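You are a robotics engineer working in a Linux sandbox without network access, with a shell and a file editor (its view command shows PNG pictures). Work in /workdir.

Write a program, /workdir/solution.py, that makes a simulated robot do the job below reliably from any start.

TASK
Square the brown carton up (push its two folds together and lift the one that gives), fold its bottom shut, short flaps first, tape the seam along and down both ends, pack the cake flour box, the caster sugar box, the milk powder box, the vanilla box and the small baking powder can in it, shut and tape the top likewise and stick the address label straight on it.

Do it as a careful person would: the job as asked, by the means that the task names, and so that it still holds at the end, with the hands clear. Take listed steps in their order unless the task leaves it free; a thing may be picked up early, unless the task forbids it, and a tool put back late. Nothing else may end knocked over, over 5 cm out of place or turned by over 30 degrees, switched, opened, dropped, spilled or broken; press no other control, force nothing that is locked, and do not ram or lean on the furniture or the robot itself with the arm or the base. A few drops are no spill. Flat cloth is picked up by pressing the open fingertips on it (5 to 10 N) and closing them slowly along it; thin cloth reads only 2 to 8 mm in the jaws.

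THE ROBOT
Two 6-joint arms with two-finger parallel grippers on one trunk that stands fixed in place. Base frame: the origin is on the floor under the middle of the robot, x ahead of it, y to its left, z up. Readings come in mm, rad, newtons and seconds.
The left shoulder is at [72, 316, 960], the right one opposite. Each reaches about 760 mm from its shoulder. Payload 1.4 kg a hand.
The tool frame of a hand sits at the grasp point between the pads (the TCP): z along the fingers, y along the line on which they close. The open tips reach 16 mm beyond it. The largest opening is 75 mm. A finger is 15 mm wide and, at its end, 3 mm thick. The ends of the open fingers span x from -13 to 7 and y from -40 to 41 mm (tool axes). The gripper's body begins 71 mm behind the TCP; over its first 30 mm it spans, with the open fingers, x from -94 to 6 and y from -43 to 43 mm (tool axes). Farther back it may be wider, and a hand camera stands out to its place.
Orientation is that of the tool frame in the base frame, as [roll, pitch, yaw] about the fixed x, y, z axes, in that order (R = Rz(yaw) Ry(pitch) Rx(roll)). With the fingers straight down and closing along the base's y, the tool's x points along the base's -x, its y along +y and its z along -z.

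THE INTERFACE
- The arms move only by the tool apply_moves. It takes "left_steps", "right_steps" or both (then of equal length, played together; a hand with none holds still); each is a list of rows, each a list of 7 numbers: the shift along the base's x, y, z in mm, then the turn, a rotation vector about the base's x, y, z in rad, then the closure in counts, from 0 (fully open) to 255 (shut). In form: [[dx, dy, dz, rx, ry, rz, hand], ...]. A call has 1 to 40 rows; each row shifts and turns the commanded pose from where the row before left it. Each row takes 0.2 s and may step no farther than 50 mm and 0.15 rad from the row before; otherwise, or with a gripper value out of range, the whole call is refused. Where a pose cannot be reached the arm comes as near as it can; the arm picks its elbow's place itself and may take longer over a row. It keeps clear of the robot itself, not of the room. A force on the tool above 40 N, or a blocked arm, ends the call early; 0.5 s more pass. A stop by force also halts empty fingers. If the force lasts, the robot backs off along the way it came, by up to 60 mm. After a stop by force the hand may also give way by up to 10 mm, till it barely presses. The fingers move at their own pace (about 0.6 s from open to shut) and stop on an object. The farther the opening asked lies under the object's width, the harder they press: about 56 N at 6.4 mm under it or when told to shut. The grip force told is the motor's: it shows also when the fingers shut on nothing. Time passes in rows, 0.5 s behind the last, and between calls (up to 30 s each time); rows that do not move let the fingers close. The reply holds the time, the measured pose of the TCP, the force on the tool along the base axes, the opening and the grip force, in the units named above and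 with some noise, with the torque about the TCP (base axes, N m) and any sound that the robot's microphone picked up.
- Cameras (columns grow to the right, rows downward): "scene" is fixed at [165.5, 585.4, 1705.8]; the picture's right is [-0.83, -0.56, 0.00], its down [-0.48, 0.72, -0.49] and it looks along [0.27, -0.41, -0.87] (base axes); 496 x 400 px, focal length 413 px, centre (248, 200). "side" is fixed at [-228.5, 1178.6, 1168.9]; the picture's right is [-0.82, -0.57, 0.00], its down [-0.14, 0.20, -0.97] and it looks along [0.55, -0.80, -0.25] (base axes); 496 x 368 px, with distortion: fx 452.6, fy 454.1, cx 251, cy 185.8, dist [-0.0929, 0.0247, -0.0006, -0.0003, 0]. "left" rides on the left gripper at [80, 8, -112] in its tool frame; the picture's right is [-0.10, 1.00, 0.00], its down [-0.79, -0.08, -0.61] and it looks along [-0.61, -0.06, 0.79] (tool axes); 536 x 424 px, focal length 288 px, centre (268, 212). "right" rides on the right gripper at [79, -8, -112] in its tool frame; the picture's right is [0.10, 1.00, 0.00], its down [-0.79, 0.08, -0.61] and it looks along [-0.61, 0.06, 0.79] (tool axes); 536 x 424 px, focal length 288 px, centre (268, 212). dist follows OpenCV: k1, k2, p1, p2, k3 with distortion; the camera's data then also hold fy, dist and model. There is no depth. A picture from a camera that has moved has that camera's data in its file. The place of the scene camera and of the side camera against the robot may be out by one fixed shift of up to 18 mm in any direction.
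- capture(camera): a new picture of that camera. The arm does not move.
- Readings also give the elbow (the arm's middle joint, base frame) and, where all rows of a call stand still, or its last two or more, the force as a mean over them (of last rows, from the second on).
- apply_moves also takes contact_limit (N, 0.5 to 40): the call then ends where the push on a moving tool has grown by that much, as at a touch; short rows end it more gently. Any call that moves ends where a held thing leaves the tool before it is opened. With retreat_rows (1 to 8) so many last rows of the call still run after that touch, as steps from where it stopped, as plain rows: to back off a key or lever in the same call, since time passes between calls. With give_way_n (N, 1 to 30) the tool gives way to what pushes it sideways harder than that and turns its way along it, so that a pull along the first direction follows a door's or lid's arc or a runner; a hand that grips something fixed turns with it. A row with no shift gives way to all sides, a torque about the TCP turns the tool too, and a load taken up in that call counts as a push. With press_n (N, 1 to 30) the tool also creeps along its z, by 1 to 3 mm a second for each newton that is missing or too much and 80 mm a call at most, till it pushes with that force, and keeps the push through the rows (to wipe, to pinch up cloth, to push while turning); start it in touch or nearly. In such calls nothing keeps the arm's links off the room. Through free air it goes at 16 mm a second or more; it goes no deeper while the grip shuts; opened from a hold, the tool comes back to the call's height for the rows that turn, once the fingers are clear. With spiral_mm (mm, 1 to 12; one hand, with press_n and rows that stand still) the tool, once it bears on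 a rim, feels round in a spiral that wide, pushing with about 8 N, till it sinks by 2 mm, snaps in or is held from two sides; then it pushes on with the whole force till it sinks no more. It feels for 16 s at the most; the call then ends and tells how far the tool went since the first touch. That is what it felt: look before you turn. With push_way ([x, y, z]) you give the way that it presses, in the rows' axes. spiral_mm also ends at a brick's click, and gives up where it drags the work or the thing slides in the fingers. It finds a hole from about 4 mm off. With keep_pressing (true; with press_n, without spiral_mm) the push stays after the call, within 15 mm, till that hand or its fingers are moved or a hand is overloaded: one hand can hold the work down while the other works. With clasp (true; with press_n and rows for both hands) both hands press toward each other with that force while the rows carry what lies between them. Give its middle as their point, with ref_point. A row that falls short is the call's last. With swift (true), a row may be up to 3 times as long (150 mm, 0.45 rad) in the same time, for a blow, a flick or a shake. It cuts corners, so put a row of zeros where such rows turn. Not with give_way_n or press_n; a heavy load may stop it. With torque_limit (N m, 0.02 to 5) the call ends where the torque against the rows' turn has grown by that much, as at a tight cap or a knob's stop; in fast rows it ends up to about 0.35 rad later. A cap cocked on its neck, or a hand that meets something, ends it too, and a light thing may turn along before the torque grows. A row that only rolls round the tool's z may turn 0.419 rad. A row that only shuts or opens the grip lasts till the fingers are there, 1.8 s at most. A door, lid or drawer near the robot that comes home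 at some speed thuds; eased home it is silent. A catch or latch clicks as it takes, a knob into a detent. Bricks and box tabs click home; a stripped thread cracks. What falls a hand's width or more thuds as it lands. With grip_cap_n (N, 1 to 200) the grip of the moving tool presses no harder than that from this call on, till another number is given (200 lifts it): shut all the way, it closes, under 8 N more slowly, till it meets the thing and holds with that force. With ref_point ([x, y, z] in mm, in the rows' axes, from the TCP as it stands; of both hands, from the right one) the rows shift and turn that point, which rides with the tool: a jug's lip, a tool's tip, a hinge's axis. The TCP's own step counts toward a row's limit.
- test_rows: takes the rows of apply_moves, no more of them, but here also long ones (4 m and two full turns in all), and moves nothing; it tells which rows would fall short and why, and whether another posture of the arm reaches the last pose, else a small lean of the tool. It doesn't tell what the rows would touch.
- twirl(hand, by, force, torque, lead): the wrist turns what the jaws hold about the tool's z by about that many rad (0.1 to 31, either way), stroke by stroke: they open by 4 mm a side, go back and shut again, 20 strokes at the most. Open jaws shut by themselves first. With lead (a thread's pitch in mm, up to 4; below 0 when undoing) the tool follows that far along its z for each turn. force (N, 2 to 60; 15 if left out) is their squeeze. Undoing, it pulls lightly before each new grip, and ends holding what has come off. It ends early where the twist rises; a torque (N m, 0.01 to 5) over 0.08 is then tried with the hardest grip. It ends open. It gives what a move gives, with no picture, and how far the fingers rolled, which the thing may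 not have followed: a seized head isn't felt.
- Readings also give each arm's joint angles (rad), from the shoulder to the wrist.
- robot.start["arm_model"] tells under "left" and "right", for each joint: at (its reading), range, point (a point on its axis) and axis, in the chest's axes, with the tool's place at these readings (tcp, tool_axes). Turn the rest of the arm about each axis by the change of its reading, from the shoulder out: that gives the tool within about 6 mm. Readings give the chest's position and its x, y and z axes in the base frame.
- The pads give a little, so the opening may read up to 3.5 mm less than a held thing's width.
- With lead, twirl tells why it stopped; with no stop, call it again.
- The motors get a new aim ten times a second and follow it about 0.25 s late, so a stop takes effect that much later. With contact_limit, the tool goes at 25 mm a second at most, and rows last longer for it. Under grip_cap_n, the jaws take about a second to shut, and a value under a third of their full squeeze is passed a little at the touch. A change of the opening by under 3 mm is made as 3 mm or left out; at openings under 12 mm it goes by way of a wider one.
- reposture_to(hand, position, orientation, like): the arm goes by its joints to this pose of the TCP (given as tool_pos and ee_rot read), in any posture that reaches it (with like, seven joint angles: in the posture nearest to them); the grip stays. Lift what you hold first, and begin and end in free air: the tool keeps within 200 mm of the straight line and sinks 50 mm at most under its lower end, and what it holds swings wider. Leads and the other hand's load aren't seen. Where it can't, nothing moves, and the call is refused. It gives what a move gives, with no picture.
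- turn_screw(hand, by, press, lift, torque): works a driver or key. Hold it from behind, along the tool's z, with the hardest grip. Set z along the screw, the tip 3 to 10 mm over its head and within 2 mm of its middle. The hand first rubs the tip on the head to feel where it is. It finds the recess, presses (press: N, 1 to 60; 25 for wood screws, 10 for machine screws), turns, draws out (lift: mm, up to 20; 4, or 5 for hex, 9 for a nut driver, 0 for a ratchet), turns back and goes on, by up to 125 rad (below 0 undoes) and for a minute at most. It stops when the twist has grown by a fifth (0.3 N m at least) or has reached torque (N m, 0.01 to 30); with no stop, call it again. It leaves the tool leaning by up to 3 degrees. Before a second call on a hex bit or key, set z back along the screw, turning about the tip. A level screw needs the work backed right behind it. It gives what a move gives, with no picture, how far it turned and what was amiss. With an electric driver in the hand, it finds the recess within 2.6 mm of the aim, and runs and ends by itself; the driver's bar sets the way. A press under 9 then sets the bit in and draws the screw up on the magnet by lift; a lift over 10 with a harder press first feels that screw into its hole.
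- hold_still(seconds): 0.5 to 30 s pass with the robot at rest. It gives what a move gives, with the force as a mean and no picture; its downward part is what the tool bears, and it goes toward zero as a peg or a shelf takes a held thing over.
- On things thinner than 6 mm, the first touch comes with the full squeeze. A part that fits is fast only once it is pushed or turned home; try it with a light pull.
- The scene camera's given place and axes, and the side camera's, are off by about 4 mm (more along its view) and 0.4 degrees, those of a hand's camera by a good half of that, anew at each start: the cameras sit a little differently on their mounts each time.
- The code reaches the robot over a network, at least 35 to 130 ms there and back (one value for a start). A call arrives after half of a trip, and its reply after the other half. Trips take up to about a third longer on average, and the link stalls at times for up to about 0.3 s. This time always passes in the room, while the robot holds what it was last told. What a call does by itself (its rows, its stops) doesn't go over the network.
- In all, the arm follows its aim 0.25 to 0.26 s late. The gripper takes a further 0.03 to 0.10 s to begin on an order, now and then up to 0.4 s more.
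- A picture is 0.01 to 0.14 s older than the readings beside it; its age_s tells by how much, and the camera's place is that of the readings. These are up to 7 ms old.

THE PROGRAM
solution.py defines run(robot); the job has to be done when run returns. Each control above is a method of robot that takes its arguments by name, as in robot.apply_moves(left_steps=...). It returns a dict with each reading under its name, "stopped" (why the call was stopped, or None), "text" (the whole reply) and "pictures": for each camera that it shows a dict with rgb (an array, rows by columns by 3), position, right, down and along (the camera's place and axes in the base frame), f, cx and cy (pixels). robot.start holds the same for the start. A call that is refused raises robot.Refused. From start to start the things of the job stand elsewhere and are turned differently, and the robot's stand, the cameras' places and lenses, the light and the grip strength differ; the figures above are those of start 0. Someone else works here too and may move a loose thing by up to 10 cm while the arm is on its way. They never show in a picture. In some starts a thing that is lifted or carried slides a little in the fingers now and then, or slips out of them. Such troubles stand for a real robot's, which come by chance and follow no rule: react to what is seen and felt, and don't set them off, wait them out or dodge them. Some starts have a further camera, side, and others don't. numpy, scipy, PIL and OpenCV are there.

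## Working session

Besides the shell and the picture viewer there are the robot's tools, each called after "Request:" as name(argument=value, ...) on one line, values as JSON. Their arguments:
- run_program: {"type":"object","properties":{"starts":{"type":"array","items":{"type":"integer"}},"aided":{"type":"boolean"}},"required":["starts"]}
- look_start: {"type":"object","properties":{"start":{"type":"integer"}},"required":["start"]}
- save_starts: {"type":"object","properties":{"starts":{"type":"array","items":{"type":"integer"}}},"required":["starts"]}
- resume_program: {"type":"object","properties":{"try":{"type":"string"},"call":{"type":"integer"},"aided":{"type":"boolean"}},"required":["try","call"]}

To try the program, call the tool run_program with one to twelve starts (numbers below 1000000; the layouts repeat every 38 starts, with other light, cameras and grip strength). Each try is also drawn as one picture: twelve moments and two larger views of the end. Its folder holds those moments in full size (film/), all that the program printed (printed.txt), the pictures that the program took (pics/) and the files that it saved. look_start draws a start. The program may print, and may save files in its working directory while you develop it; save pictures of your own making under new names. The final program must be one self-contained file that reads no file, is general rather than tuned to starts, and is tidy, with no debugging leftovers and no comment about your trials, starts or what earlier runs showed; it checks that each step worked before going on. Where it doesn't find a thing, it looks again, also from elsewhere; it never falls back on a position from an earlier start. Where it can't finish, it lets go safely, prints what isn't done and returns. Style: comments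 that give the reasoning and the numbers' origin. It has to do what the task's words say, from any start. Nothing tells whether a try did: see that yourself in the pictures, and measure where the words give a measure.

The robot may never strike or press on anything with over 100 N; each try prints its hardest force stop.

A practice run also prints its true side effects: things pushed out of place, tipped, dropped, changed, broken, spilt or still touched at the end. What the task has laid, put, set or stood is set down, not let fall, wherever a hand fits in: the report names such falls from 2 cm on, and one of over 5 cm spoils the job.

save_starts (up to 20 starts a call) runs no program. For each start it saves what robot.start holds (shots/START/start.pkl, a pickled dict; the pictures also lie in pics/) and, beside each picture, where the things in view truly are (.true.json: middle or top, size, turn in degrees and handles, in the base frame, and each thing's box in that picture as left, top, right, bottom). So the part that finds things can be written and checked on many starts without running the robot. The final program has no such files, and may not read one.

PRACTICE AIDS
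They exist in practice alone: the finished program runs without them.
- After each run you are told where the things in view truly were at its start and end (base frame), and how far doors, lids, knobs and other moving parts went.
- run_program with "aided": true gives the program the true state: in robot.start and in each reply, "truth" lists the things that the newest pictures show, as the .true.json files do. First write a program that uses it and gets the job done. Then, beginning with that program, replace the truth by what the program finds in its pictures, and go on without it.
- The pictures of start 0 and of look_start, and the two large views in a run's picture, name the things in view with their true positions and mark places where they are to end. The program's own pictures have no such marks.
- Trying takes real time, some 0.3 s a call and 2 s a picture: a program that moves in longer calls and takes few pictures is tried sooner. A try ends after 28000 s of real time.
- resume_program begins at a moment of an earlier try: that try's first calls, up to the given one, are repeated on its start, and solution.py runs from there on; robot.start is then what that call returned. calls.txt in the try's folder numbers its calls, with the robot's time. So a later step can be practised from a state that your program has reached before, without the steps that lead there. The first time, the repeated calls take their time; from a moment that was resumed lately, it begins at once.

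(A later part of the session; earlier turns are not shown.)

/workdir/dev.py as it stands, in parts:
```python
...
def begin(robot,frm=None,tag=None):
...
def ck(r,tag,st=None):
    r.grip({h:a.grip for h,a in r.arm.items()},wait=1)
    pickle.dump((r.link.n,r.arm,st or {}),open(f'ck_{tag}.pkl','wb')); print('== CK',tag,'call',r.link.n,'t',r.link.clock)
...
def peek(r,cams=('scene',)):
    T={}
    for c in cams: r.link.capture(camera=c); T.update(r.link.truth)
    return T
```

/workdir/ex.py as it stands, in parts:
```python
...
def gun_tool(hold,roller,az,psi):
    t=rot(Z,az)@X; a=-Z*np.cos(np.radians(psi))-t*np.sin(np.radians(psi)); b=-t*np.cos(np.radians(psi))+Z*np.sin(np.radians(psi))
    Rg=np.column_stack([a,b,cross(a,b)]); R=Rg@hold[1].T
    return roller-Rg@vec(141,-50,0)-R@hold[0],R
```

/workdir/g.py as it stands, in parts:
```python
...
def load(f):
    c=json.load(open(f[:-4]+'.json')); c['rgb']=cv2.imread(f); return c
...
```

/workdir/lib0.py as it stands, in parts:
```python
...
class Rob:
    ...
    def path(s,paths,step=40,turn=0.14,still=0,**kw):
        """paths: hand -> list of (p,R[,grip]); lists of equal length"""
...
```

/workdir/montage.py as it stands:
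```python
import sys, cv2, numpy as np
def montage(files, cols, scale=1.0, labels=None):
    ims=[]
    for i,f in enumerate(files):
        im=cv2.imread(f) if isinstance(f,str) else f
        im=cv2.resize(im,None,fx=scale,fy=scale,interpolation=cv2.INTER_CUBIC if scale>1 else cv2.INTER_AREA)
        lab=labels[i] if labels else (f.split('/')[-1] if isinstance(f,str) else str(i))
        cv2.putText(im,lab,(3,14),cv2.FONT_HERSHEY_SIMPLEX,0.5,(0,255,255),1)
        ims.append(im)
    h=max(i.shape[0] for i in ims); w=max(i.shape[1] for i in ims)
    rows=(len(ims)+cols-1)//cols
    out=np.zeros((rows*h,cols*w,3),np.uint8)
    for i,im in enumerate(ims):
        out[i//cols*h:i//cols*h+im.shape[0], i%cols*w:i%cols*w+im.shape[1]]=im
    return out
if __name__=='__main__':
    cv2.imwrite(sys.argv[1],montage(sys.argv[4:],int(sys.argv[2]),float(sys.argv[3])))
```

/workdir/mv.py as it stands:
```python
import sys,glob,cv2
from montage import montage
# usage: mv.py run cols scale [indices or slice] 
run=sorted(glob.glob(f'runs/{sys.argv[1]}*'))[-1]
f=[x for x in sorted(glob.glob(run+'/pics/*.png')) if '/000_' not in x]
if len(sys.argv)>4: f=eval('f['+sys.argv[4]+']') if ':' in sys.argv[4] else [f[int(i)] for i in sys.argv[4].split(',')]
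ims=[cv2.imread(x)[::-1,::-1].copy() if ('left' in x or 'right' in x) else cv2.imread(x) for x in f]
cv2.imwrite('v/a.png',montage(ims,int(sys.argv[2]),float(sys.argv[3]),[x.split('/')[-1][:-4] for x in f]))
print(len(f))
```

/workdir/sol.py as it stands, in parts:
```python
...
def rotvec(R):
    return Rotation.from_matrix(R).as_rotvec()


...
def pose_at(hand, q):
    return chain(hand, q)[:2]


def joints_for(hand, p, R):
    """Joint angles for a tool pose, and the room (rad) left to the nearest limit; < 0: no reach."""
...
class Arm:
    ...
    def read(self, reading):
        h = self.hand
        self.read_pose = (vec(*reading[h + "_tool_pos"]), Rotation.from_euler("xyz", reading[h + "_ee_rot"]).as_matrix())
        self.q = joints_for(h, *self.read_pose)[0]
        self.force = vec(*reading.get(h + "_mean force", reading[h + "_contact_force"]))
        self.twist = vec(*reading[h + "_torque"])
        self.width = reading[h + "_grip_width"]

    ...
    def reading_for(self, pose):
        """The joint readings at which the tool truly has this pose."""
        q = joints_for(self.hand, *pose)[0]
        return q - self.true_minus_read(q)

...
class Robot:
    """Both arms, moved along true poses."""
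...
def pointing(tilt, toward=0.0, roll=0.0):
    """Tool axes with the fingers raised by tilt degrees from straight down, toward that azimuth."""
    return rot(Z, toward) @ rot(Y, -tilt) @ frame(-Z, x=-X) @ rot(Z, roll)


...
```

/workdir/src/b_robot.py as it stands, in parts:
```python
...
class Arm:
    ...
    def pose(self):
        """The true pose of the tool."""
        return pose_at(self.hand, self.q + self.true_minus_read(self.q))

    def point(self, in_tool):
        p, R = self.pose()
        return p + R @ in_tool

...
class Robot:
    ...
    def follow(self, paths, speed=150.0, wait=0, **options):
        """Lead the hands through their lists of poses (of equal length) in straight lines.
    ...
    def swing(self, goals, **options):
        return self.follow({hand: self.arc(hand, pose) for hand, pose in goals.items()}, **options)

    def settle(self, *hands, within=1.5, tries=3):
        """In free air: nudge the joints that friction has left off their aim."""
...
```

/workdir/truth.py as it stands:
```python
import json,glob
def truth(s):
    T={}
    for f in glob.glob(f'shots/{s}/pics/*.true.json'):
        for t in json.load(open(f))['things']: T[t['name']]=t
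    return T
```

View /workdir/v/a.png

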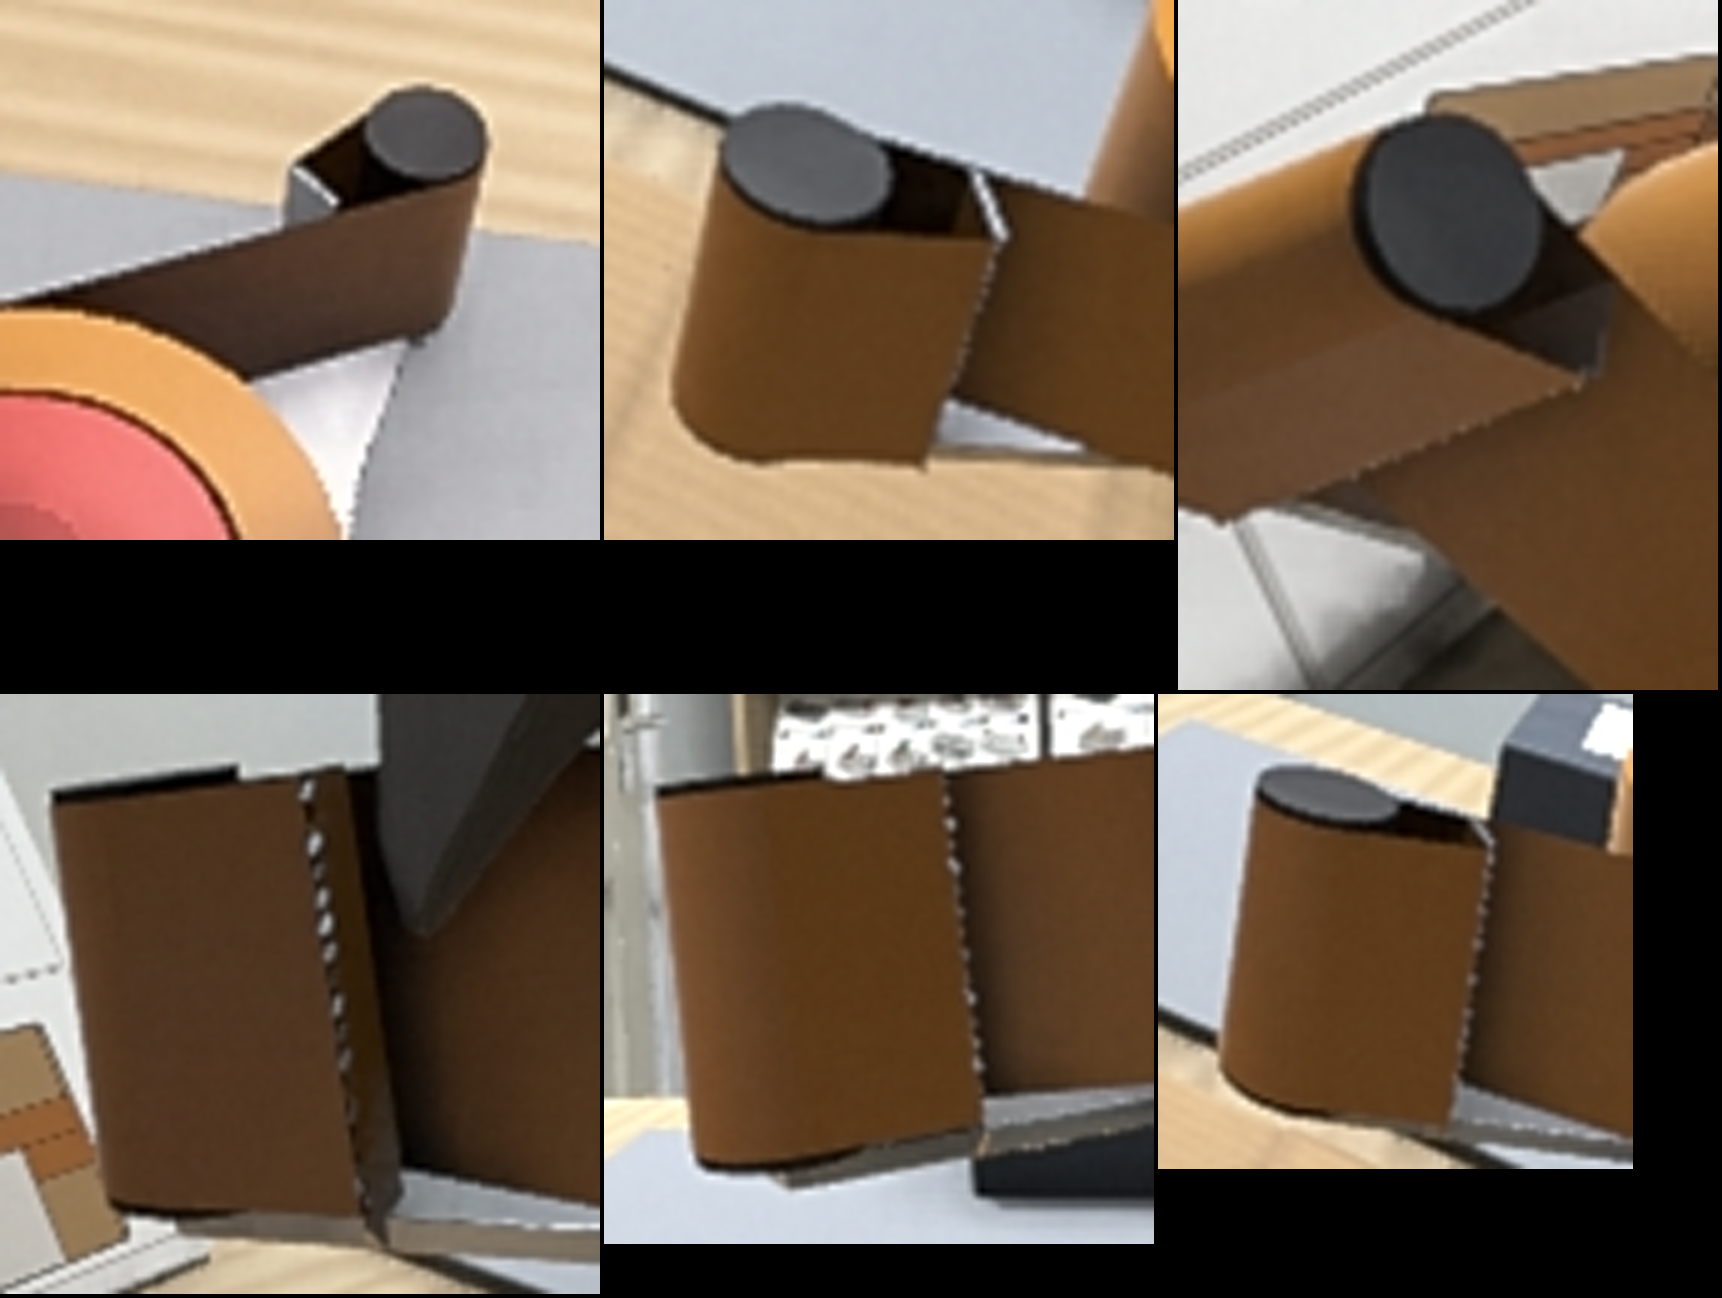

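```bash
cd /workdir && cat > t9.py <<'E'
from ex import *
hold=(vec(63,-17,-3),np.diag([1.,-1,-1]))
for p in (vec(430,-60,765),vec(480,-60,765),vec(400,60,765),vec(470,100,765)):
  print(p)
  for az in range(60,200,15):
    print(az,[round(float(joints_for(RIGHT,*gun_tool(hold,p,az,psi))[1]),2) for psi in (-50,-42,-30,-15,0,30)],np.degrees(joints_for(RIGHT,*gun_tool(hold,p,az,-42))[0]))
E
python3 t9.py
```

```text
[430. -60. 765.]
60 [-0.75, -0.43, -0.04, 0.09, 0.07, 0.04] [  49.6   35.   167.8 -112.8  169.6   42. ]
75 [-0.83, -0.52, -0.1, 0.22, 0.38, 0.27] [  31.1   36.6  171.2 -117.8  136.1   42. ]
90 [-0.6, -0.4, -0.08, 0.2, 0.34, 0.44] [  13.5   34.5  166.3 -110.8  103.5   42. ]
105 [-0.31, -0.2, -0.0, 0.21, 0.33, 0.34] [  3.   34.1 155.1 -99.2  78.   42. ]
120 [-0.06, 0.0, 0.11, 0.24, 0.33, 0.27] [ -1.2  37.4 140.4 -87.8  58.8  42. ]
135 [0.16, 0.2, 0.25, 0.31, 0.35, 0.22] [ -1.5  43.3 123.5 -76.8  43.5  42. ]
150 [0.38, 0.38, 0.39, 0.4, 0.39, 0.2] [  0.4  50.9 105.1 -66.   30.4  42. ]
165 [0.28, 0.29, 0.32, 0.36, 0.43, 0.21] [  3.7  59.9  84.9 -54.7  18.7  42. ]
180 [0.1, 0.1, 0.11, 0.13, 0.15, 0.24] [  7.8  70.9  61.1 -42.    7.8  42. ]
195 [-1.8, -1.57, -1.37, -1.43, -1.31, -0.7] [  12.4   92.8   13.8  163.4    2.6 -138. ]
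[480. -60. 765.]
60 [-0.52, -0.27, 0.04, 0.21, 0.17, 0.12] [  40.5   33.8  159.9 -103.7  160.5   42. ]
75 [-0.52, -0.3, 0.01, 0.27, 0.43, 0.36] [  24.8   33.8  161.4 -105.2  129.8   42. ]
90 [-0.35, -0.2, 0.03, 0.25, 0.39, 0.5] [ 10.9  34.1 155.2 -99.3 100.9  42. ]
105 [-0.12, -0.03, 0.11, 0.27, 0.37, 0.4] [  2.5  36.6 143.3 -89.9  77.5  42. ]
120 [0.1, 0.15, 0.23, 0.32, 0.38, 0.32] [ -1.   41.7 127.6 -79.4  59.   42. ]
135 [0.32, 0.34, 0.37, 0.4, 0.41, 0.27] [ -1.3  49.1 109.4 -68.4  43.7  42. ]
150 [0.48, 0.5, 0.53, 0.51, 0.47, 0.26] [  0.4  58.3  88.4 -56.7  30.4  42. ]
165 [0.16, 0.29, 0.31, 0.35, 0.4, 0.27] [  3.4  70.1  62.7 -42.8  18.4  42. ]
180 [-0.37, -0.14, 0.1, 0.11, 0.13, 0.2] [  7.2  93.6  13.8 -17.4   7.2  42. ]
195 [-2.28, -2.06, -1.67, -1.42, -1.46, -0.85] [  11.5   92.6   13.8  163.6    3.5 -138. ]
[400.  60. 765.]
60 [-0.29, -0.42, -0.63, -0.9, -1.29, -1.42] [  69.5   49.6  108.1  112.3  170.5 -138. ]
75 [-0.45, -0.22, 0.08, 0.17, 0.14, 0.1] [  58.7   33.9  156.6 -100.5  163.7   42. ]
90 [-0.47, -0.26, 0.03, 0.29, 0.46, 0.34] [  43.8   33.8  159.1 -102.8  133.8   42. ]
105 [-0.33, -0.18, 0.05, 0.27, 0.41, 0.54] [ 30.   34.2 153.9 -98.1 105.   42. ]
120 [-0.12, -0.02, 0.13, 0.29, 0.39, 0.43] [ 21.1  36.8 142.6 -89.3  81.1  42. ]
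135 [0.1, 0.16, 0.24, 0.33, 0.39, 0.35] [ 17.   41.9 127.2 -79.1  62.   42. ]
150 [0.32, 0.35, 0.38, 0.41, 0.42, 0.3] [ 16.2  49.3 108.9 -68.2  46.2  42. ]
165 [0.51, 0.53, 0.54, 0.52, 0.48, 0.27] [ 17.6  58.6  87.6 -56.2  32.6  42. ]
180 [0.13, 0.32, 0.34, 0.39, 0.45, 0.29] [ 20.3  70.9  61.1 -42.   20.3  42. ]
195 [-0.41, -0.18, 0.13, 0.15, 0.17, 0.25] [ 24.   93.6  13.8 -17.3   9.   42. ]
[470. 100. 765.]
60 [-0.51, -0.64, -0.86, -1.29, -1.46, -1.94] [  61.3   59.2   86.3  124.5  178.7 -138. ]
75 [-0.15, 0.02, 0.25, 0.28, 0.24, -0.01] [ 51.8  37.8 139.2 -87.  156.8  42. ]
90 [-0.15, 0.0, 0.21, 0.43, 0.56, 0.43] [ 40.3  37.4 140.4 -87.8 130.3  42. ]
105 [-0.03, 0.08, 0.24, 0.42, 0.55, 0.7] [ 30.   39.4 134.3 -83.7 105.   42. ]
120 [0.14, 0.21, 0.32, 0.44, 0.52, 0.59] [ 22.9  43.9 122.  -75.9  82.9  42. ]
135 [0.35, 0.39, 0.44, 0.5, 0.53, 0.49] [ 19.2  51.  104.7 -65.8  64.2  42. ]
150 [0.61, 0.61, 0.6, 0.6, 0.58, 0.44] [ 18.3  61.1  82.2 -53.3  48.3  42. ]
165 [-0.03, 0.17, 0.49, 0.67, 0.65, 0.42] [ 19.3  76.5  49.3 -35.8  34.3  42. ]
180 [-0.66, -0.44, -0.08, 0.4, 0.46, 0.44] [ 21.5  93.4  13.8 -17.2  21.5  42. ]
195 [-1.21, -0.99, -0.6, -0.06, 0.18, 0.25] [ 24.6  93.1  13.8 -16.9   9.6  42. ]
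```

```bash
cd /workdir && cat > solution.py <<'E'
import sys; sys.path.insert(0,'/workdir')
from ex import *
def run(robot):
    r,st=begin(robot,'021','gun')
    hold=(vec(63,-17,-3),np.diag([1.,-1,-1])); A=r.arm[RIGHT]; A.load=(4.3,hold[0]+hold[1]@vec(10,0,0))
    rl=hold[0]+hold[1]@vec(141,-50,0)
    def tell(t,cams=('scene',)):
        T=peek(r,cams); print(t,'#',r.link.n,'roller',A.point(rl),'rot',np.degrees(rotvec(A.pose()[1]@A.aim[1].T)),'F',A.force,'carton',T.get('brown carton inside',{}).get('top'))
        for k in T:
            if 'tape' in k and k not in('red tape gun','tape board'): print('    ',T[k])
    az=135
    def go(p,psi,**k): return r.follow({RIGHT:[gun_tool(hold,p,az,psi)]},**k)
    r.swing({LEFT:(vec(450,290,880),pointing(60,-100,0))})
    p=vec(440,40,750+12.5); t=rot(Z,az)@X; d=0
    go(p+40*Z,10,speed=80,wait=1)
    for psi in (10,-25,-42):
        go(p+25*Z+d*t,psi,speed=80,wait=1); r.settle(RIGHT,tries=2)
        go(p-3*Z+d*t,psi,speed=30,wait=1)
        A.push=(-5*Z,rl); go(p-3*Z+d*t,psi,wait=4); tell('press%d'%psi)
        d+=35; go(p-3*Z+d*t,psi,speed=40,wait=1); tell('roll',('scene','left'))
        A.push=(0*Z,rl); go(p+d*t,psi,wait=2)
        go(p+d*t+25*Z,psi,speed=40,wait=2); tell('up',('left',))
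    ck(r,'laid',st)
E
```

```text
(no output)
```

Request:
resume_program(try="021_start36", call=65, aided=true)

```text
start 36: the program crashed; ended at 105 s after 0 calls; force stops 0; side effects: kit gun is still touched; picture: runs/024_start36/film.png
truly, at the start (base frame, mm): brown carton middle [423.0, 95.0, 742.0], turned -88.0 degrees; cake flour box middle [457.0, 333.0, 764.0], turned -170.0 degrees; brown carton inside top [379.0, 94.0, 818.0], turned -88.0 degrees; caster sugar box middle [442.0, 417.0, 761.0], turned -170.0 degrees; milk powder box middle [472.0, 500.0, 759.0], turned -170.0 degrees; vanilla box middle [455.0, 566.0, 758.0], turned -170.0 degrees; small baking powder can middle [365.0, 514.0, 764.0], turned -170.0 degrees; address label middle [393.0, -417.0, 823.0], turned -88.0 degrees; brown carton back bottom flap middle [338.0, -57.0, 751.0], turned to 0.0 degrees (shut 90.0, open 0.0); brown carton front bottom flap middle [334.0, 92.0, 742.0], turned to 0.0 degrees (shut 90.0, open 0.0); brown carton left bottom flap middle [337.0, 128.0, 748.0], turned to 0.0 degrees (shut 90.0, open 0.0); brown carton back wall middle [427.0, -55.0, 751.0], turned to 178.0 degrees (shut 90.0, open 0.0); brown carton left wall middle [422.0, 130.0, 748.0], turned to 2.0 degrees (shut 90.0, open 0.0); brown carton back top flap middle [516.0, -53.0, 751.0], turned to 0.0 degrees (shut 90.0, open 0.0); brown carton front top flap middle [512.0, 97.0, 742.0], turned to 0.0 degrees (shut 90.0, open 0.0); brown carton left top flap middle [507.0, 132.0, 748.0], turned to 0.0 degrees (shut 90.0, open 0.0)
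truly, at the end (base frame, mm): brown carton middle [423.0, 95.0, 742.0], turned -89.0 degrees; cake flour box middle [457.0, 333.0, 764.0], turned -170.0 degrees; brown carton inside top [379.0, 94.0, 818.0], turned -89.0 degrees; caster sugar box middle [442.0, 417.0, 761.0], turned -170.0 degrees; milk powder box middle [472.0, 500.0, 759.0], turned -170.0 degrees; vanilla box middle [455.0, 566.0, 758.0], turned -170.0 degrees; small baking powder can middle [365.0, 514.0, 764.0], turned -170.0 degrees; address label middle [393.0, -417.0, 823.0], turned -88.0 degrees; red tape gun middle [430.0, -58.0, 991.0], turned -74.0 degrees; brown carton left wall middle [422.0, 130.0, 748.0], turned to 2.0 degrees (shut 90.0, open 0.0); brown carton left bottom flap middle [337.0, 128.0, 748.0], turned to 0.0 degrees (shut 90.0, open 0.0); brown carton front bottom flap middle [334.0, 93.0, 742.0], turned to 0.0 degrees (shut 90.0, open 0.0); brown carton left top flap middle [507.0, 132.0, 748.0], turned to 0.0 degrees (shut 90.0, open 0.0); brown carton front top flap middle [512.0, 97.0, 742.0], turned to 0.0 degrees (shut 90.0, open 0.0); brown carton back wall middle [427.0, -55.0, 751.0], turned to 178.0 degrees (shut 90.0, open 0.0); brown carton back bottom flap middle [338.0, -57.0, 751.0], turned to 0.0 degrees (shut 90.0, open 0.0)
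truly, parts that move: brown carton back bottom flap turns from 90 (shut) to 0 (open) degrees: 0 at the start, 0 to 0 on the way, 0 at the end; brown carton front bottom flap turns from 90 (shut) to 0 (open) degrees: 0 at the start, 0 to 0 on the way, 0 at the end; brown carton left bottom flap turns from 90 (shut) to 0 (open) degrees: 0 at the start, 0 to 0 on the way, 0 at the end; brown carton back wall turns from 90 (shut) to 0 (open) degrees: 178 at the start, 178 to 178 on the way, 178 at the end; brown carton left wall turns from 90 (shut) to 0 (open) degrees: 2 at the start, 2 to 2 on the way, 2 at the end; brown carton back top flap turns from 90 (shut) to 0 (open) degrees: 0 at the start, 0 to 0 on the way, 0 at the end; brown carton front top flap turns from 90 (shut) to 0 (open) degrees: 0 at the start, 0 to 0 on the way, 0 at the end; brown carton left top flap turns from 90 (shut) to 0 (open) degrees: 0 at the start, 0 to 0 on the way, 0 at the end
Traceback (most recent call last):
  File "solution.py", line 13, in run
    r.swing({LEFT:(vec(450,290,880),pointing(60,-100,0))})
    ~~~~~~~^^^^^^^^^^^^^^^^^^^^^^^^^^^^^^^^^^^^^^^^^^^^^^^
  File "/workdir/sol.py", line 310, in swing
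    return self.follow({hand: self.arc(hand, pose) for hand, pose in goals.items()}, **options)
           ~~~~~~~~~~~^^^^^^^^^^^^^^^^^^^^^^^^^^^^^^^^^^^^^^^^^^^^^^^^^^^^^^^^^^^^^^^^^^^^^^^^^
  File "/workdir/sol.py", line 271, in follow
    raise Trouble(f"the {hand} arm cannot reach {np.round(pose[0])}")
sol.Trouble: the left arm cannot reach [446. 267. 881.]
```

```bash
cd /workdir && cat runs/024*/log.txt; python3 mv.py 024 4 0.75
```

```text
Traceback (most recent call last):
  File "/workdir/mv.py", line 8, in <module>
    cv2.imwrite('v/a.png',montage(ims,int(sys.argv[2]),float(sys.argv[3]),[x.split('/')[-1][:-4] for x in f]))
                          ~~~~~~~^^^^^^^^^^^^^^^^^^^^^^^^^^^^^^^^^^^^^^^^^^^^^^^^^^^^^^^^^^^^^^^^^^^^^^^^^^^^
  File "/workdir/montage.py", line 10, in montage
    h=max(i.shape[0] for i in ims); w=max(i.shape[1] for i in ims)
ValueError: max() iterable argument is empty
```

View /workdir/v/a.png

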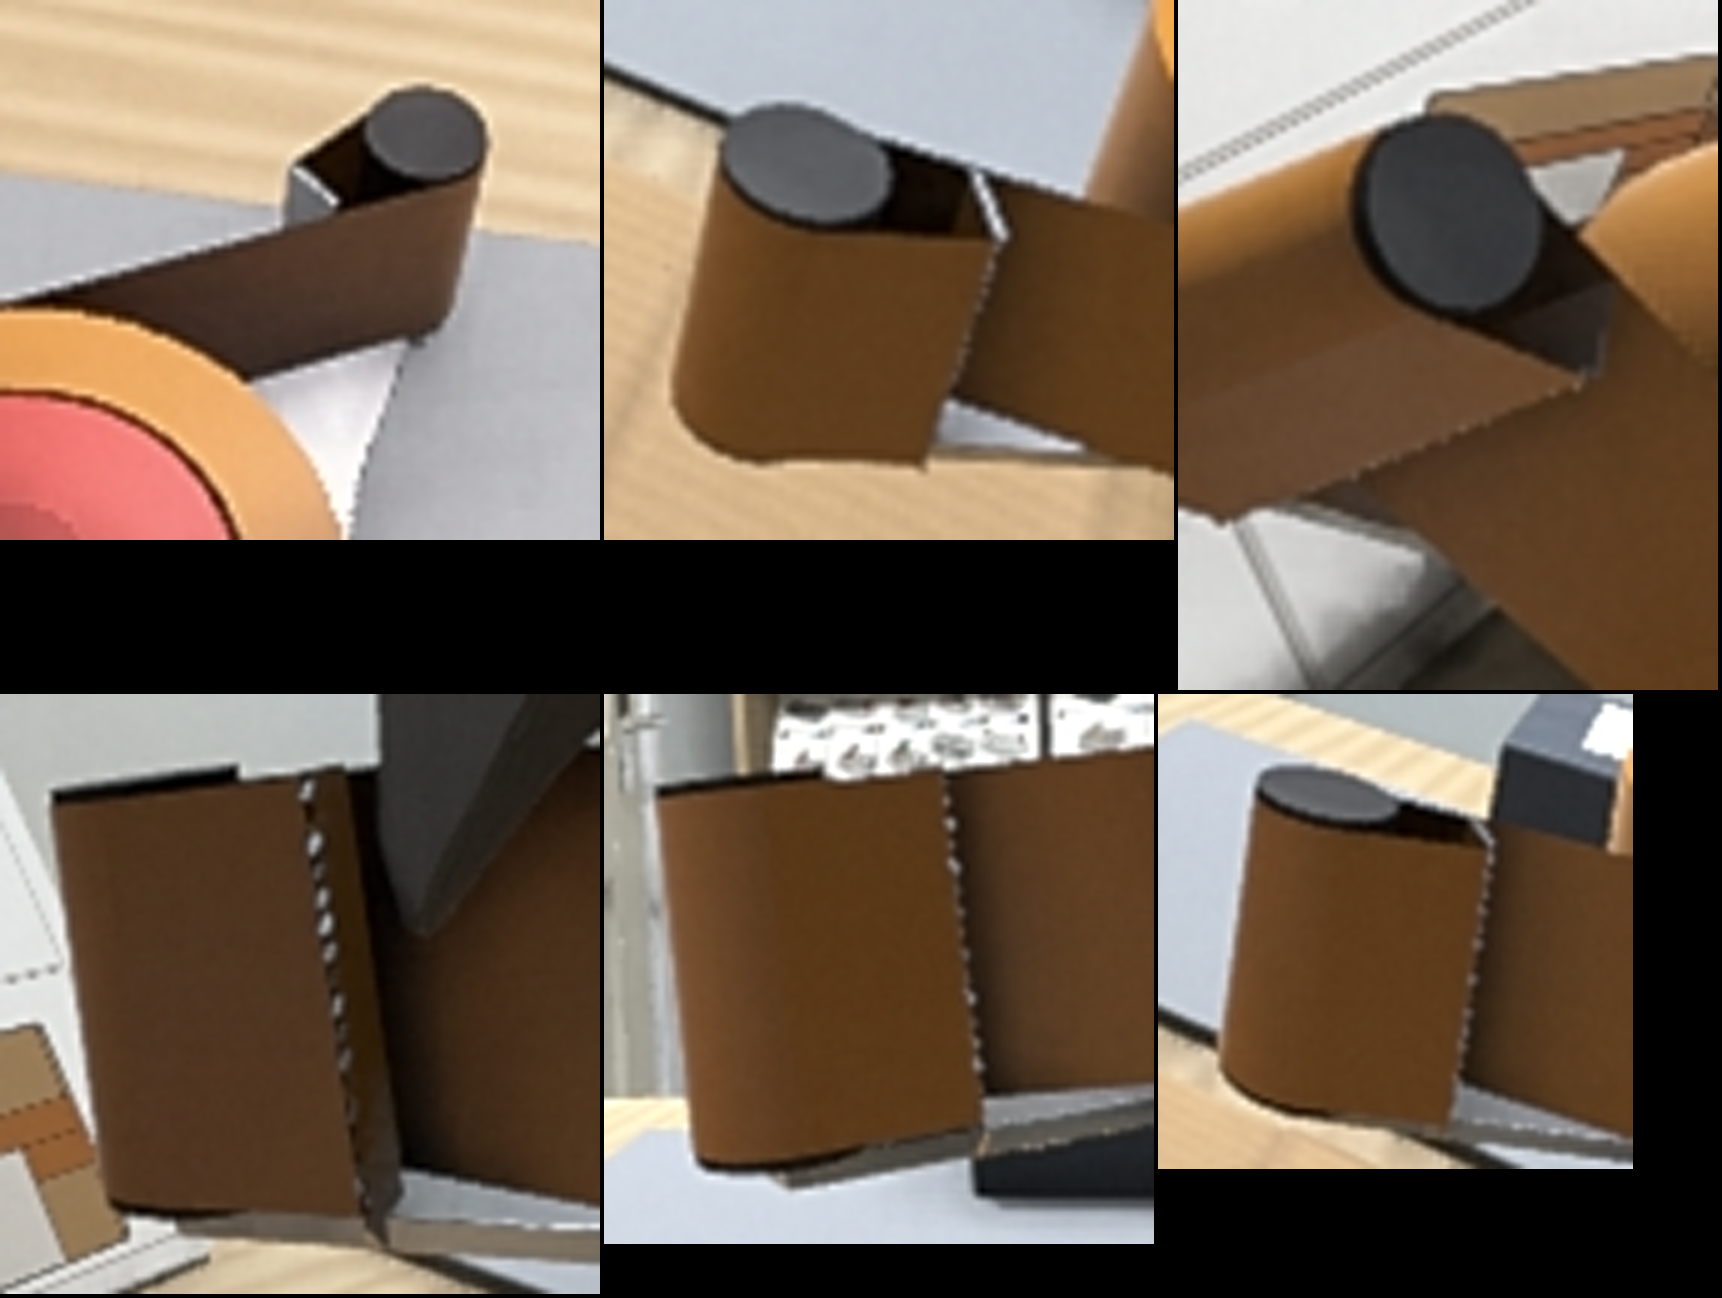

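```bash
cd /workdir && cat > mock.py <<'E'
# dry run of solution.py: the arms go exactly where they are aimed; catches reach and python errors
import sys,os,pickle,runpy,traceback
sys.path.insert(0,'/workdir')
import dev,sol,numpy as np
from sol import *
st=pickle.load(open('/workdir/shots/36/start.pkl','rb'))
import truth; TR=list(truth.truth(36).values())
class Fake:
    start={k:v for k,v in st.items() if not k.endswith('tool_pos')}
    def capture(s,camera): return dict(st,truth=TR,text='')
def send(self,rows,**k):
    for h in rows:
        a=self.arm[h]; a.q=a.reading_for(a.aim); a.read_pose=pose_at(h,a.q); a.width=75*(1-a.grip/255); PATH.append((h,a.aim,a.width))
    return True
PATH=[]
sol.Robot.send=send
os.makedirs('/tmp/mock',exist_ok=True); os.chdir('/tmp/mock'); out=sys.stdout
try: runpy.run_path('/workdir/solution.py')['run'](Fake()); print('MOCK OK',len(PATH),file=out)
except Exception: print(''.join(traceback.format_exc().splitlines(True)[-14:]),file=out)
if len(sys.argv)>1: print(open('log.txt').read(),file=out)
E
sed -i 's/vec(450,290,880),pointing(60,-100,0)/vec(430,270,890),pointing(55,-88,0)/' solution.py; python3 mock.py
```

```text
MOCK OK 22
```

Request:
resume_program(try="021_start36", call=65, aided=true)

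```text
start 36: the program ran to its end; ended at 146 s after 39 calls; force stops 0; side effects: kit gun is still touched; picture: runs/025_start36/film.png
truly, at the start (base frame, mm): brown carton middle [423.0, 95.0, 742.0], turned -88.0 degrees; cake flour box middle [457.0, 333.0, 764.0], turned -170.0 degrees; brown carton inside top [379.0, 94.0, 818.0], turned -88.0 degrees; caster sugar box middle [442.0, 417.0, 761.0], turned -170.0 degrees; milk powder box middle [472.0, 500.0, 759.0], turned -170.0 degrees; vanilla box middle [455.0, 566.0, 758.0], turned -170.0 degrees; small baking powder can middle [365.0, 514.0, 764.0], turned -170.0 degrees; address label middle [393.0, -417.0, 823.0], turned -88.0 degrees; brown carton back bottom flap middle [338.0, -57.0, 751.0], turned to 0.0 degrees (shut 90.0, open 0.0); brown carton front bottom flap middle [334.0, 92.0, 742.0], turned to 0.0 degrees (shut 90.0, open 0.0); brown carton left bottom flap middle [337.0, 128.0, 748.0], turned to 0.0 degrees (shut 90.0, open 0.0); brown carton back wall middle [427.0, -55.0, 751.0], turned to 178.0 degrees (shut 90.0, open 0.0); brown carton left wall middle [422.0, 130.0, 748.0], turned to 2.0 degrees (shut 90.0, open 0.0); brown carton back top flap middle [516.0, -53.0, 751.0], turned to 0.0 degrees (shut 90.0, open 0.0); brown carton front top flap middle [512.0, 97.0, 742.0], turned to 0.0 degrees (shut 90.0, open 0.0); brown carton left top flap middle [507.0, 132.0, 748.0], turned to 0.0 degrees (shut 90.0, open 0.0)
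truly, at the end (base frame, mm): cake flour box middle [457.0, 333.0, 764.0], turned -170.0 degrees; brown carton inside top [379.0, 94.0, 818.0], turned -89.0 degrees; caster sugar box middle [442.0, 417.0, 761.0], turned -170.0 degrees; milk powder box middle [472.0, 500.0, 759.0], turned -170.0 degrees; vanilla box middle [455.0, 566.0, 758.0], turned -170.0 degrees; small baking powder can middle [365.0, 514.0, 764.0], turned -170.0 degrees; address label middle [393.0, -417.0, 823.0], turned -88.0 degrees; red tape gun middle [482.0, 30.0, 858.0], turned 134.0 degrees; brown carton back top flap middle [516.0, -53.0, 751.0], turned to 0.5 degrees (shut 90.0, open 0.0); brown carton back wall middle [427.0, -55.0, 751.0], turned to 178.0 degrees (shut 90.0, open 0.0); brown carton front top flap middle [512.0, 97.0, 742.0], turned to 0.0 degrees (shut 90.0, open 0.0); brown carton left top flap middle [507.0, 132.0, 748.0], turned to 0.0 degrees (shut 90.0, open 0.0); brown carton left wall middle [422.0, 130.0, 748.0], turned to 2.0 degrees (shut 90.0, open 0.0); white goods tray middle [437.0, 441.0, 746.0], turned -170.0 degrees; carton leaflet middle [717.0, 60.0, 873.0], turned -82.0 degrees; brown carton left bottom flap middle [337.0, 128.0, 748.0], turned to 0.0 degrees (shut 90.0, open 0.0)
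truly, parts that move: brown carton back bottom flap turns from 90 (shut) to 0 (open) degrees: 0 at the start, 0 to 0 on the way, 0 at the end; brown carton front bottom flap turns from 90 (shut) to 0 (open) degrees: 0 at the start, 0 to 0 on the way, 0 at the end; brown carton left bottom flap turns from 90 (shut) to 0 (open) degrees: 0 at the start, 0 to 0 on the way, 0 at the end; brown carton back wall turns from 90 (shut) to 0 (open) degrees: 178 at the start, 178 to 178 on the way, 178 at the end; brown carton left wall turns from 90 (shut) to 0 (open) degrees: 2 at the start, 2 to 2 on the way, 2 at the end; brown carton back top flap turns from 90 (shut) to 0 (open) degrees: 0 at the start, 0 to 0.5 on the way, 0.5 at the end; brown carton front top flap turns from 90 (shut) to 0 (open) degrees: 0 at the start, 0 to 0 on the way, 0 at the end; brown carton left top flap turns from 90 (shut) to 0 (open) degrees: 0 at the start, 0 to 0 on the way, 0 at the end
```

```bash
cd /workdir && cat runs/025*/log.txt; python3 mv.py 025 4 0.7
```

```text
press10 # 73 roller [442.9  45.1 763.9] rot [ 1.4 -1.1  0.1] F [-0.4  0.5  3.4] carton [379.0, 94.0, 818.0]
roll # 76 roller [421.2  69.7 764.5] rot [ 1.7 -1.  -0.6] F [1.7 0.2 2.8] carton [379.0, 94.0, 818.0]
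up # 79 roller [413.5  61.6 777.6] rot [-0.5  0.7 -0.5] F [ 0.  -0.7 -7.5] carton [379.0, 94.0, 818.0]
press-25 # 85 roller [417.   67.2 761.3] rot [ 0.9 -0.6  0.1] F [0.1 1.2 2.6] carton [379.0, 94.0, 818.0]
roll # 88 roller [396.7  93.2 763.1] rot [ 1.4 -1.2  0.1] F [ 3.1  0.6 -1.1] carton [379.0, 94.0, 818.0]
up # 91 roller [389.9  90.4 781.4] rot [ 0.5  0.8 -0.2] F [-0.5 -1.3 -7.8] carton [379.0, 94.0, 818.0]
press-42 # 97 roller [394.6  89.1 762.1] rot [-0.1 -1.5  0.2] F [-3.  -0.8  3.7] carton [379.0, 94.0, 819.0]
roll # 100 roller [377.5 113.9 762.8] rot [ 0.2 -2.8 -0.2] F [3.5 0.8 0.5] carton [379.0, 94.0, 818.0]
up # 103 roller [371.9 114.7 785.1] rot [ 0.4  0.2 -1.1] F [ 3.3  0.9 -7.5] carton [379.0, 94.0, 818.0]
== CK laid call 104 t 146.3
12
```

View /workdir/v/a.png

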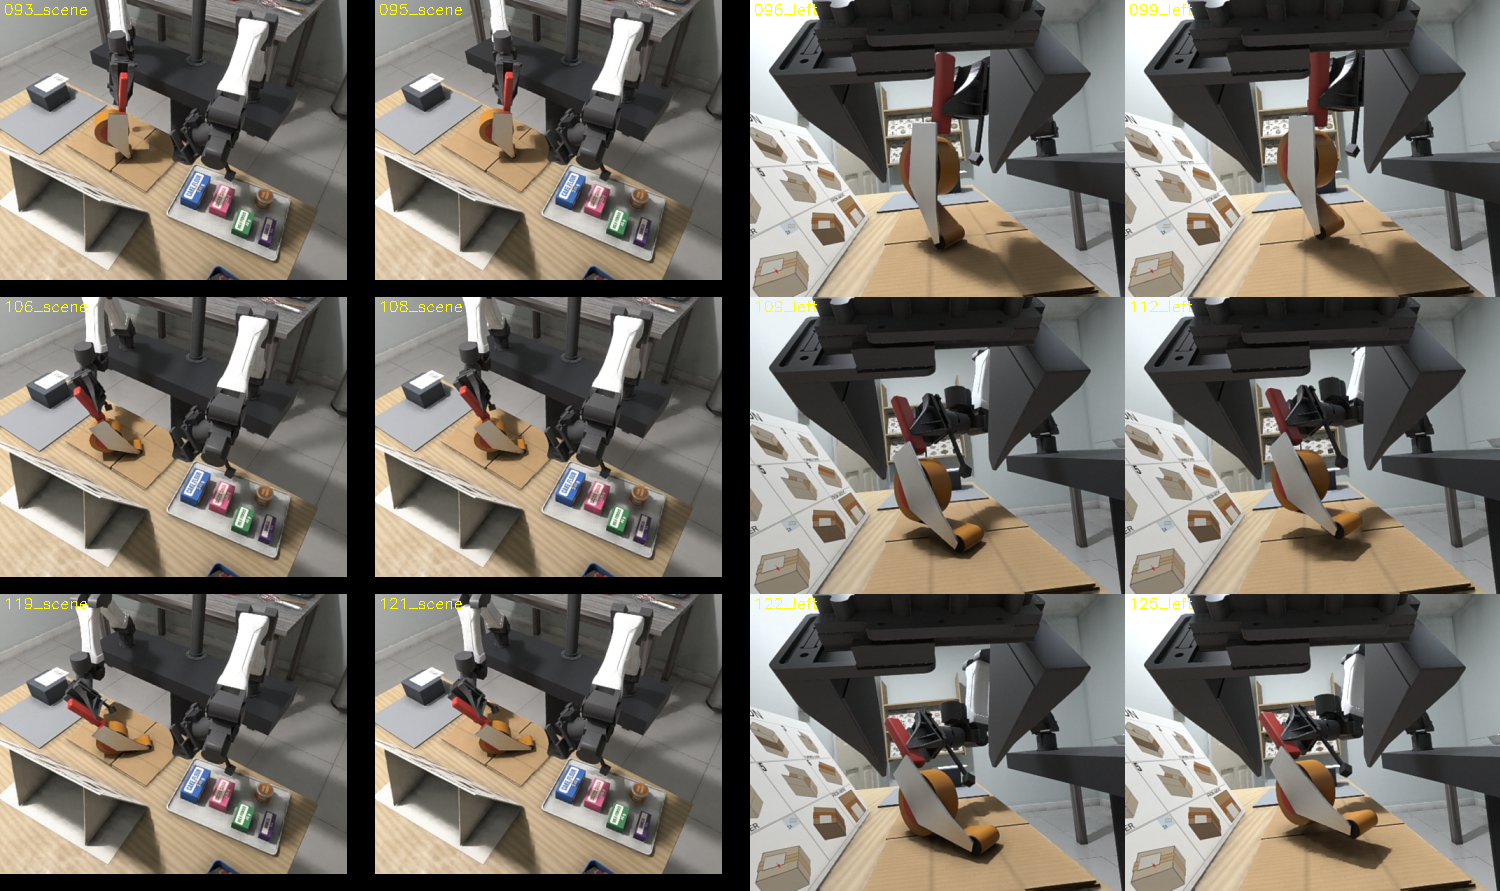

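```bash
cd /workdir && cat > solution.py <<'E'
import sys; sys.path.insert(0,'/workdir')
from ex import *
def run(robot):
    r,st=begin(robot,'021','gun')
    hold=(vec(63,-17,-3),np.diag([1.,-1,-1])); A=r.arm[RIGHT]; A.load=(4.3,hold[0]+hold[1]@vec(10,0,0))
    rl=hold[0]+hold[1]@vec(141,-50,0)
    def tell(t,cams=('scene',)):
        T=peek(r,cams); print(t,'#',r.link.n,'roller',A.point(rl),'rot',np.degrees(rotvec(A.pose()[1]@A.aim[1].T)),'F',A.force,'carton',T.get('brown carton inside',{}).get('top'))
        for k in T:
            if 'tape' in k and k not in('red tape gun','tape board'): print('    ',T[k])
    az=178; t=rot(Z,az)@X
    def P(p,psi,rock=0):
        q,R=gun_tool(hold,p,az,psi); Q=rot(t,rock); return p+Q@(q-p),Q@R
    def go(p,psi,rock=0,**k): return r.follow({RIGHT:[P(p,psi,rock)]},**k)
    r.swing({LEFT:(vec(420,300,880),pointing(55,-85,0))})
    p=vec(440,119,750+12.5); d=0
    r.swing({RIGHT:P(p+60*Z,10)},speed=100)
    for psi in (5,35,62):
        go(p+25*Z+d*t,psi,speed=80,wait=1); r.settle(RIGHT,tries=1)
        go(p-3*Z+d*t,psi,speed=30,wait=1)
        A.push=(-6*Z,rl); r.follow({RIGHT:[P(p-3*Z+d*t,psi,k) for k in (0,5,-5,0)]},speed=25,wait=3); tell('press%d'%psi,('left',))
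        d+=25; go(p-3*Z+d*t,psi,speed=30,wait=1)
        A.push=(0*Z,rl); go(p+d*t,psi,wait=2)
        go(p+d*t+30*Z,psi,speed=40,wait=2); tell('up',('left',))
    ck(r,'laid',st)
E
python3 mock.py
```

```text
Traceback (most recent call last):
  File "/workdir/mock.py", line 18, in <module>
    try: runpy.run_path('/workdir/solution.py')['run'](Fake()); print('MOCK OK',len(PATH),file=out)
         ~~~~~~~~~~~~~~~~~~~~~~~~~~~~~~~~~~~~~~~~~~~~~^^^^^^^^
  File "/workdir/solution.py", line 21, in run
    A.push=(-6*Z,rl); r.follow({RIGHT:[P(p-3*Z+d*t,psi,k) for k in (0,5,-5,0)]},speed=25,wait=3); tell('press%d'%psi,('left',))
                      ~~~~~~~~^^^^^^^^^^^^^^^^^^^^^^^^^^^^^^^^^^^^^^^^^^^^^^^^^^^^^^^^^^^^^^^^^^
  File "/workdir/sol.py", line 271, in follow
    raise Trouble(f"the {hand} arm cannot reach {np.round(pose[0])}")
sol.Trouble: the right arm cannot reach [325. 110. 945.]
```

```bash
cd /workdir && sed -i 's/az=178/az=168/; s/for k in (0,5,-5,0)/for k in (0,3,-3,0)/; s/p=vec(440,119/p=vec(440,114/' solution.py && python3 mock.py
```

```text
Traceback (most recent call last):
  File "/workdir/mock.py", line 18, in <module>
    try: runpy.run_path('/workdir/solution.py')['run'](Fake()); print('MOCK OK',len(PATH),file=out)
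         ~~~~~~~~~~~~~~~~~~~~~~~~~~~~~~~~~~~~~~~~~~~~~^^^^^^^^
  File "/workdir/solution.py", line 19, in run
    go(p+25*Z+d*t,psi,speed=80,wait=1); r.settle(RIGHT,tries=1)
    ~~^^^^^^^^^^^^^^^^^^^^^^^^^^^^^^^^
  File "/workdir/solution.py", line 14, in go
    def go(p,psi,rock=0,**k): return r.follow({RIGHT:[P(p,psi,rock)]},**k)
                                     ~~~~~~~~^^^^^^^^^^^^^^^^^^^^^^^^^^^^^
  File "/workdir/sol.py", line 271, in follow
    raise Trouble(f"the {hand} arm cannot reach {np.round(pose[0])}")
sol.Trouble: the right arm cannot reach [231. 162. 912.]
```

```bash
cd /workdir && sed -i 's/az=168/az=160/; s/(5,35,62)/(58,30,5)/; s/p=vec(440,114/p=vec(440,108/; s/P(p+60\*Z,10)/P(p+60*Z,40)/' solution.py && python3 mock.py
```

```text
Traceback (most recent call last):
  File "/workdir/mock.py", line 18, in <module>
    try: runpy.run_path('/workdir/solution.py')['run'](Fake()); print('MOCK OK',len(PATH),file=out)
         ~~~~~~~~~~~~~~~~~~~~~~~~~~~~~~~~~~~~~~~~~~~~~^^^^^^^^
  File "/workdir/solution.py", line 20, in run
    go(p-3*Z+d*t,psi,speed=30,wait=1)
    ~~^^^^^^^^^^^^^^^^^^^^^^^^^^^^^^^
  File "/workdir/solution.py", line 14, in go
    def go(p,psi,rock=0,**k): return r.follow({RIGHT:[P(p,psi,rock)]},**k)
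                                     ~~~~~~~~^^^^^^^^^^^^^^^^^^^^^^^^^^^^^
  File "/workdir/sol.py", line 271, in follow
    raise Trouble(f"the {hand} arm cannot reach {np.round(pose[0])}")
sol.Trouble: the right arm cannot reach [295. 164. 896.]
```

```bash
cd /workdir && sed -i 's/az=160/az=152/; s/(58,30,5)/(52,25)/; s/p=vec(440,108/p=vec(435,108/' solution.py && python3 mock.py
```

```text
MOCK OK 16
```

Request:
resume_program(try="021_start36", call=65, aided=true)

```text
start 36: the program ran to its end; ended at 138 s after 21 calls; force stops 0; side effects: kit gun is still touched; picture: runs/026_start36/film.png
truly, at the start (base frame, mm): brown carton middle [423.0, 95.0, 742.0], turned -88.0 degrees; cake flour box middle [457.0, 333.0, 764.0], turned -170.0 degrees; brown carton inside top [379.0, 94.0, 818.0], turned -88.0 degrees; caster sugar box middle [442.0, 417.0, 761.0], turned -170.0 degrees; milk powder box middle [472.0, 500.0, 759.0], turned -170.0 degrees; vanilla box middle [455.0, 566.0, 758.0], turned -170.0 degrees; small baking powder can middle [365.0, 514.0, 764.0], turned -170.0 degrees; address label middle [393.0, -417.0, 823.0], turned -88.0 degrees; brown carton back bottom flap middle [338.0, -57.0, 751.0], turned to 0.0 degrees (shut 90.0, open 0.0); brown carton front bottom flap middle [334.0, 92.0, 742.0], turned to 0.0 degrees (shut 90.0, open 0.0); brown carton left bottom flap middle [337.0, 128.0, 748.0], turned to 0.0 degrees (shut 90.0, open 0.0); brown carton back wall middle [427.0, -55.0, 751.0], turned to 178.0 degrees (shut 90.0, open 0.0); brown carton left wall middle [422.0, 130.0, 748.0], turned to 2.0 degrees (shut 90.0, open 0.0); brown carton back top flap middle [516.0, -53.0, 751.0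], turned to 0.0 degrees (shut 90.0, open 0.0); brown carton front top flap middle [512.0, 97.0, 742.0], turned to 0.0 degrees (shut 90.0, open 0.0); brown carton left top flap middle [507.0, 132.0, 748.0], turned to 0.0 degrees (shut 90.0, open 0.0)
truly, at the end (base frame, mm): brown carton middle [423.0, 95.0, 742.0], turned -89.0 degrees; cake flour box middle [457.0, 333.0, 764.0], turned -170.0 degrees; brown carton inside top [379.0, 94.0, 818.0], turned -89.0 degrees; caster sugar box middle [442.0, 417.0, 761.0], turned -170.0 degrees; milk powder box middle [472.0, 500.0, 759.0], turned -170.0 degrees; vanilla box middle [455.0, 566.0, 758.0], turned -170.0 degrees; small baking powder can middle [365.0, 514.0, 764.0], turned -170.0 degrees; address label middle [393.0, -417.0, 823.0], turned -88.0 degrees; red tape gun middle [390.0, 149.0, 940.0], turned -27.0 degrees; white goods tray middle [437.0, 441.0, 746.0], turned -170.0 degrees; brown carton left wall middle [422.0, 130.0, 748.0], turned to 2.0 degrees (shut 90.0, open 0.0); brown carton left top flap middle [507.0, 132.0, 748.0], turned to 0.0 degrees (shut 90.0, open 0.0); brown carton left bottom flap middle [337.0, 128.0, 748.0], turned to 0.0 degrees (shut 90.0, open 0.0); brown carton front bottom flap middle [334.0, 93.0, 742.0], turned to 0.0 degrees (shut 90.0, open 0.0); brown carton front top flap middle [512.0, 97.0, 742.0], turned to 0.0 degrees (shut 90.0, open 0.0); brown carton back bottom flap middle [338.0, -57.0, 751.0], turned to 0.0 degrees (shut 90.0, open 0.0)
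truly, parts that move: brown carton back bottom flap turns from 90 (shut) to 0 (open) degrees: 0 at the start, 0 to 0 on the way, 0 at the end; brown carton front bottom flap turns from 90 (shut) to 0 (open) degrees: 0 at the start, 0 to 0 on the way, 0 at the end; brown carton left bottom flap turns from 90 (shut) to 0 (open) degrees: 0 at the start, 0 to 0 on the way, 0 at the end; brown carton back wall turns from 90 (shut) to 0 (open) degrees: 178 at the start, 178 to 178 on the way, 178 at the end; brown carton left wall turns from 90 (shut) to 0 (open) degrees: 2 at the start, 2 to 2 on the way, 2 at the end; brown carton back top flap turns from 90 (shut) to 0 (open) degrees: 0 at the start, 0 to 0 on the way, 0 at the end; brown carton front top flap turns from 90 (shut) to 0 (open) degrees: 0 at the start, 0 to 0 on the way, 0 at the end; brown carton left top flap turns from 90 (shut) to 0 (open) degrees: 0 at the start, 0 to 0 on the way, 0 at the end
```

```bash
cd /workdir && cat runs/026*/log.txt; python3 mv.py 026 4 0.75
```

```text
press52 # 72 roller [441.1 111.3 767.1] rot [ 2.2 -1.7 -0.5] F [-0.7 -1.2 -0.6] carton [379.0, 94.0, 818.0]
up # 76 roller [417.6 116.8 788.5] rot [-0.4 -0.4 -0.7] F [ 1.4  1.6 -6.9] carton [379.0, 94.0, 818.0]
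press25 # 81 roller [412.3 124.9 766.3] rot [ 1.5 -0.2  0.3] F [-1.1 -1.9 -0.7] carton [379.0, 94.0, 818.0]
up # 85 roller [394.  127.  793.9] rot [-0.7 -0.5 -0.3] F [ 0.2 -0.5 -7.2] carton [379.0, 94.0, 818.0]
== CK laid call 86 t 137.9
4
```

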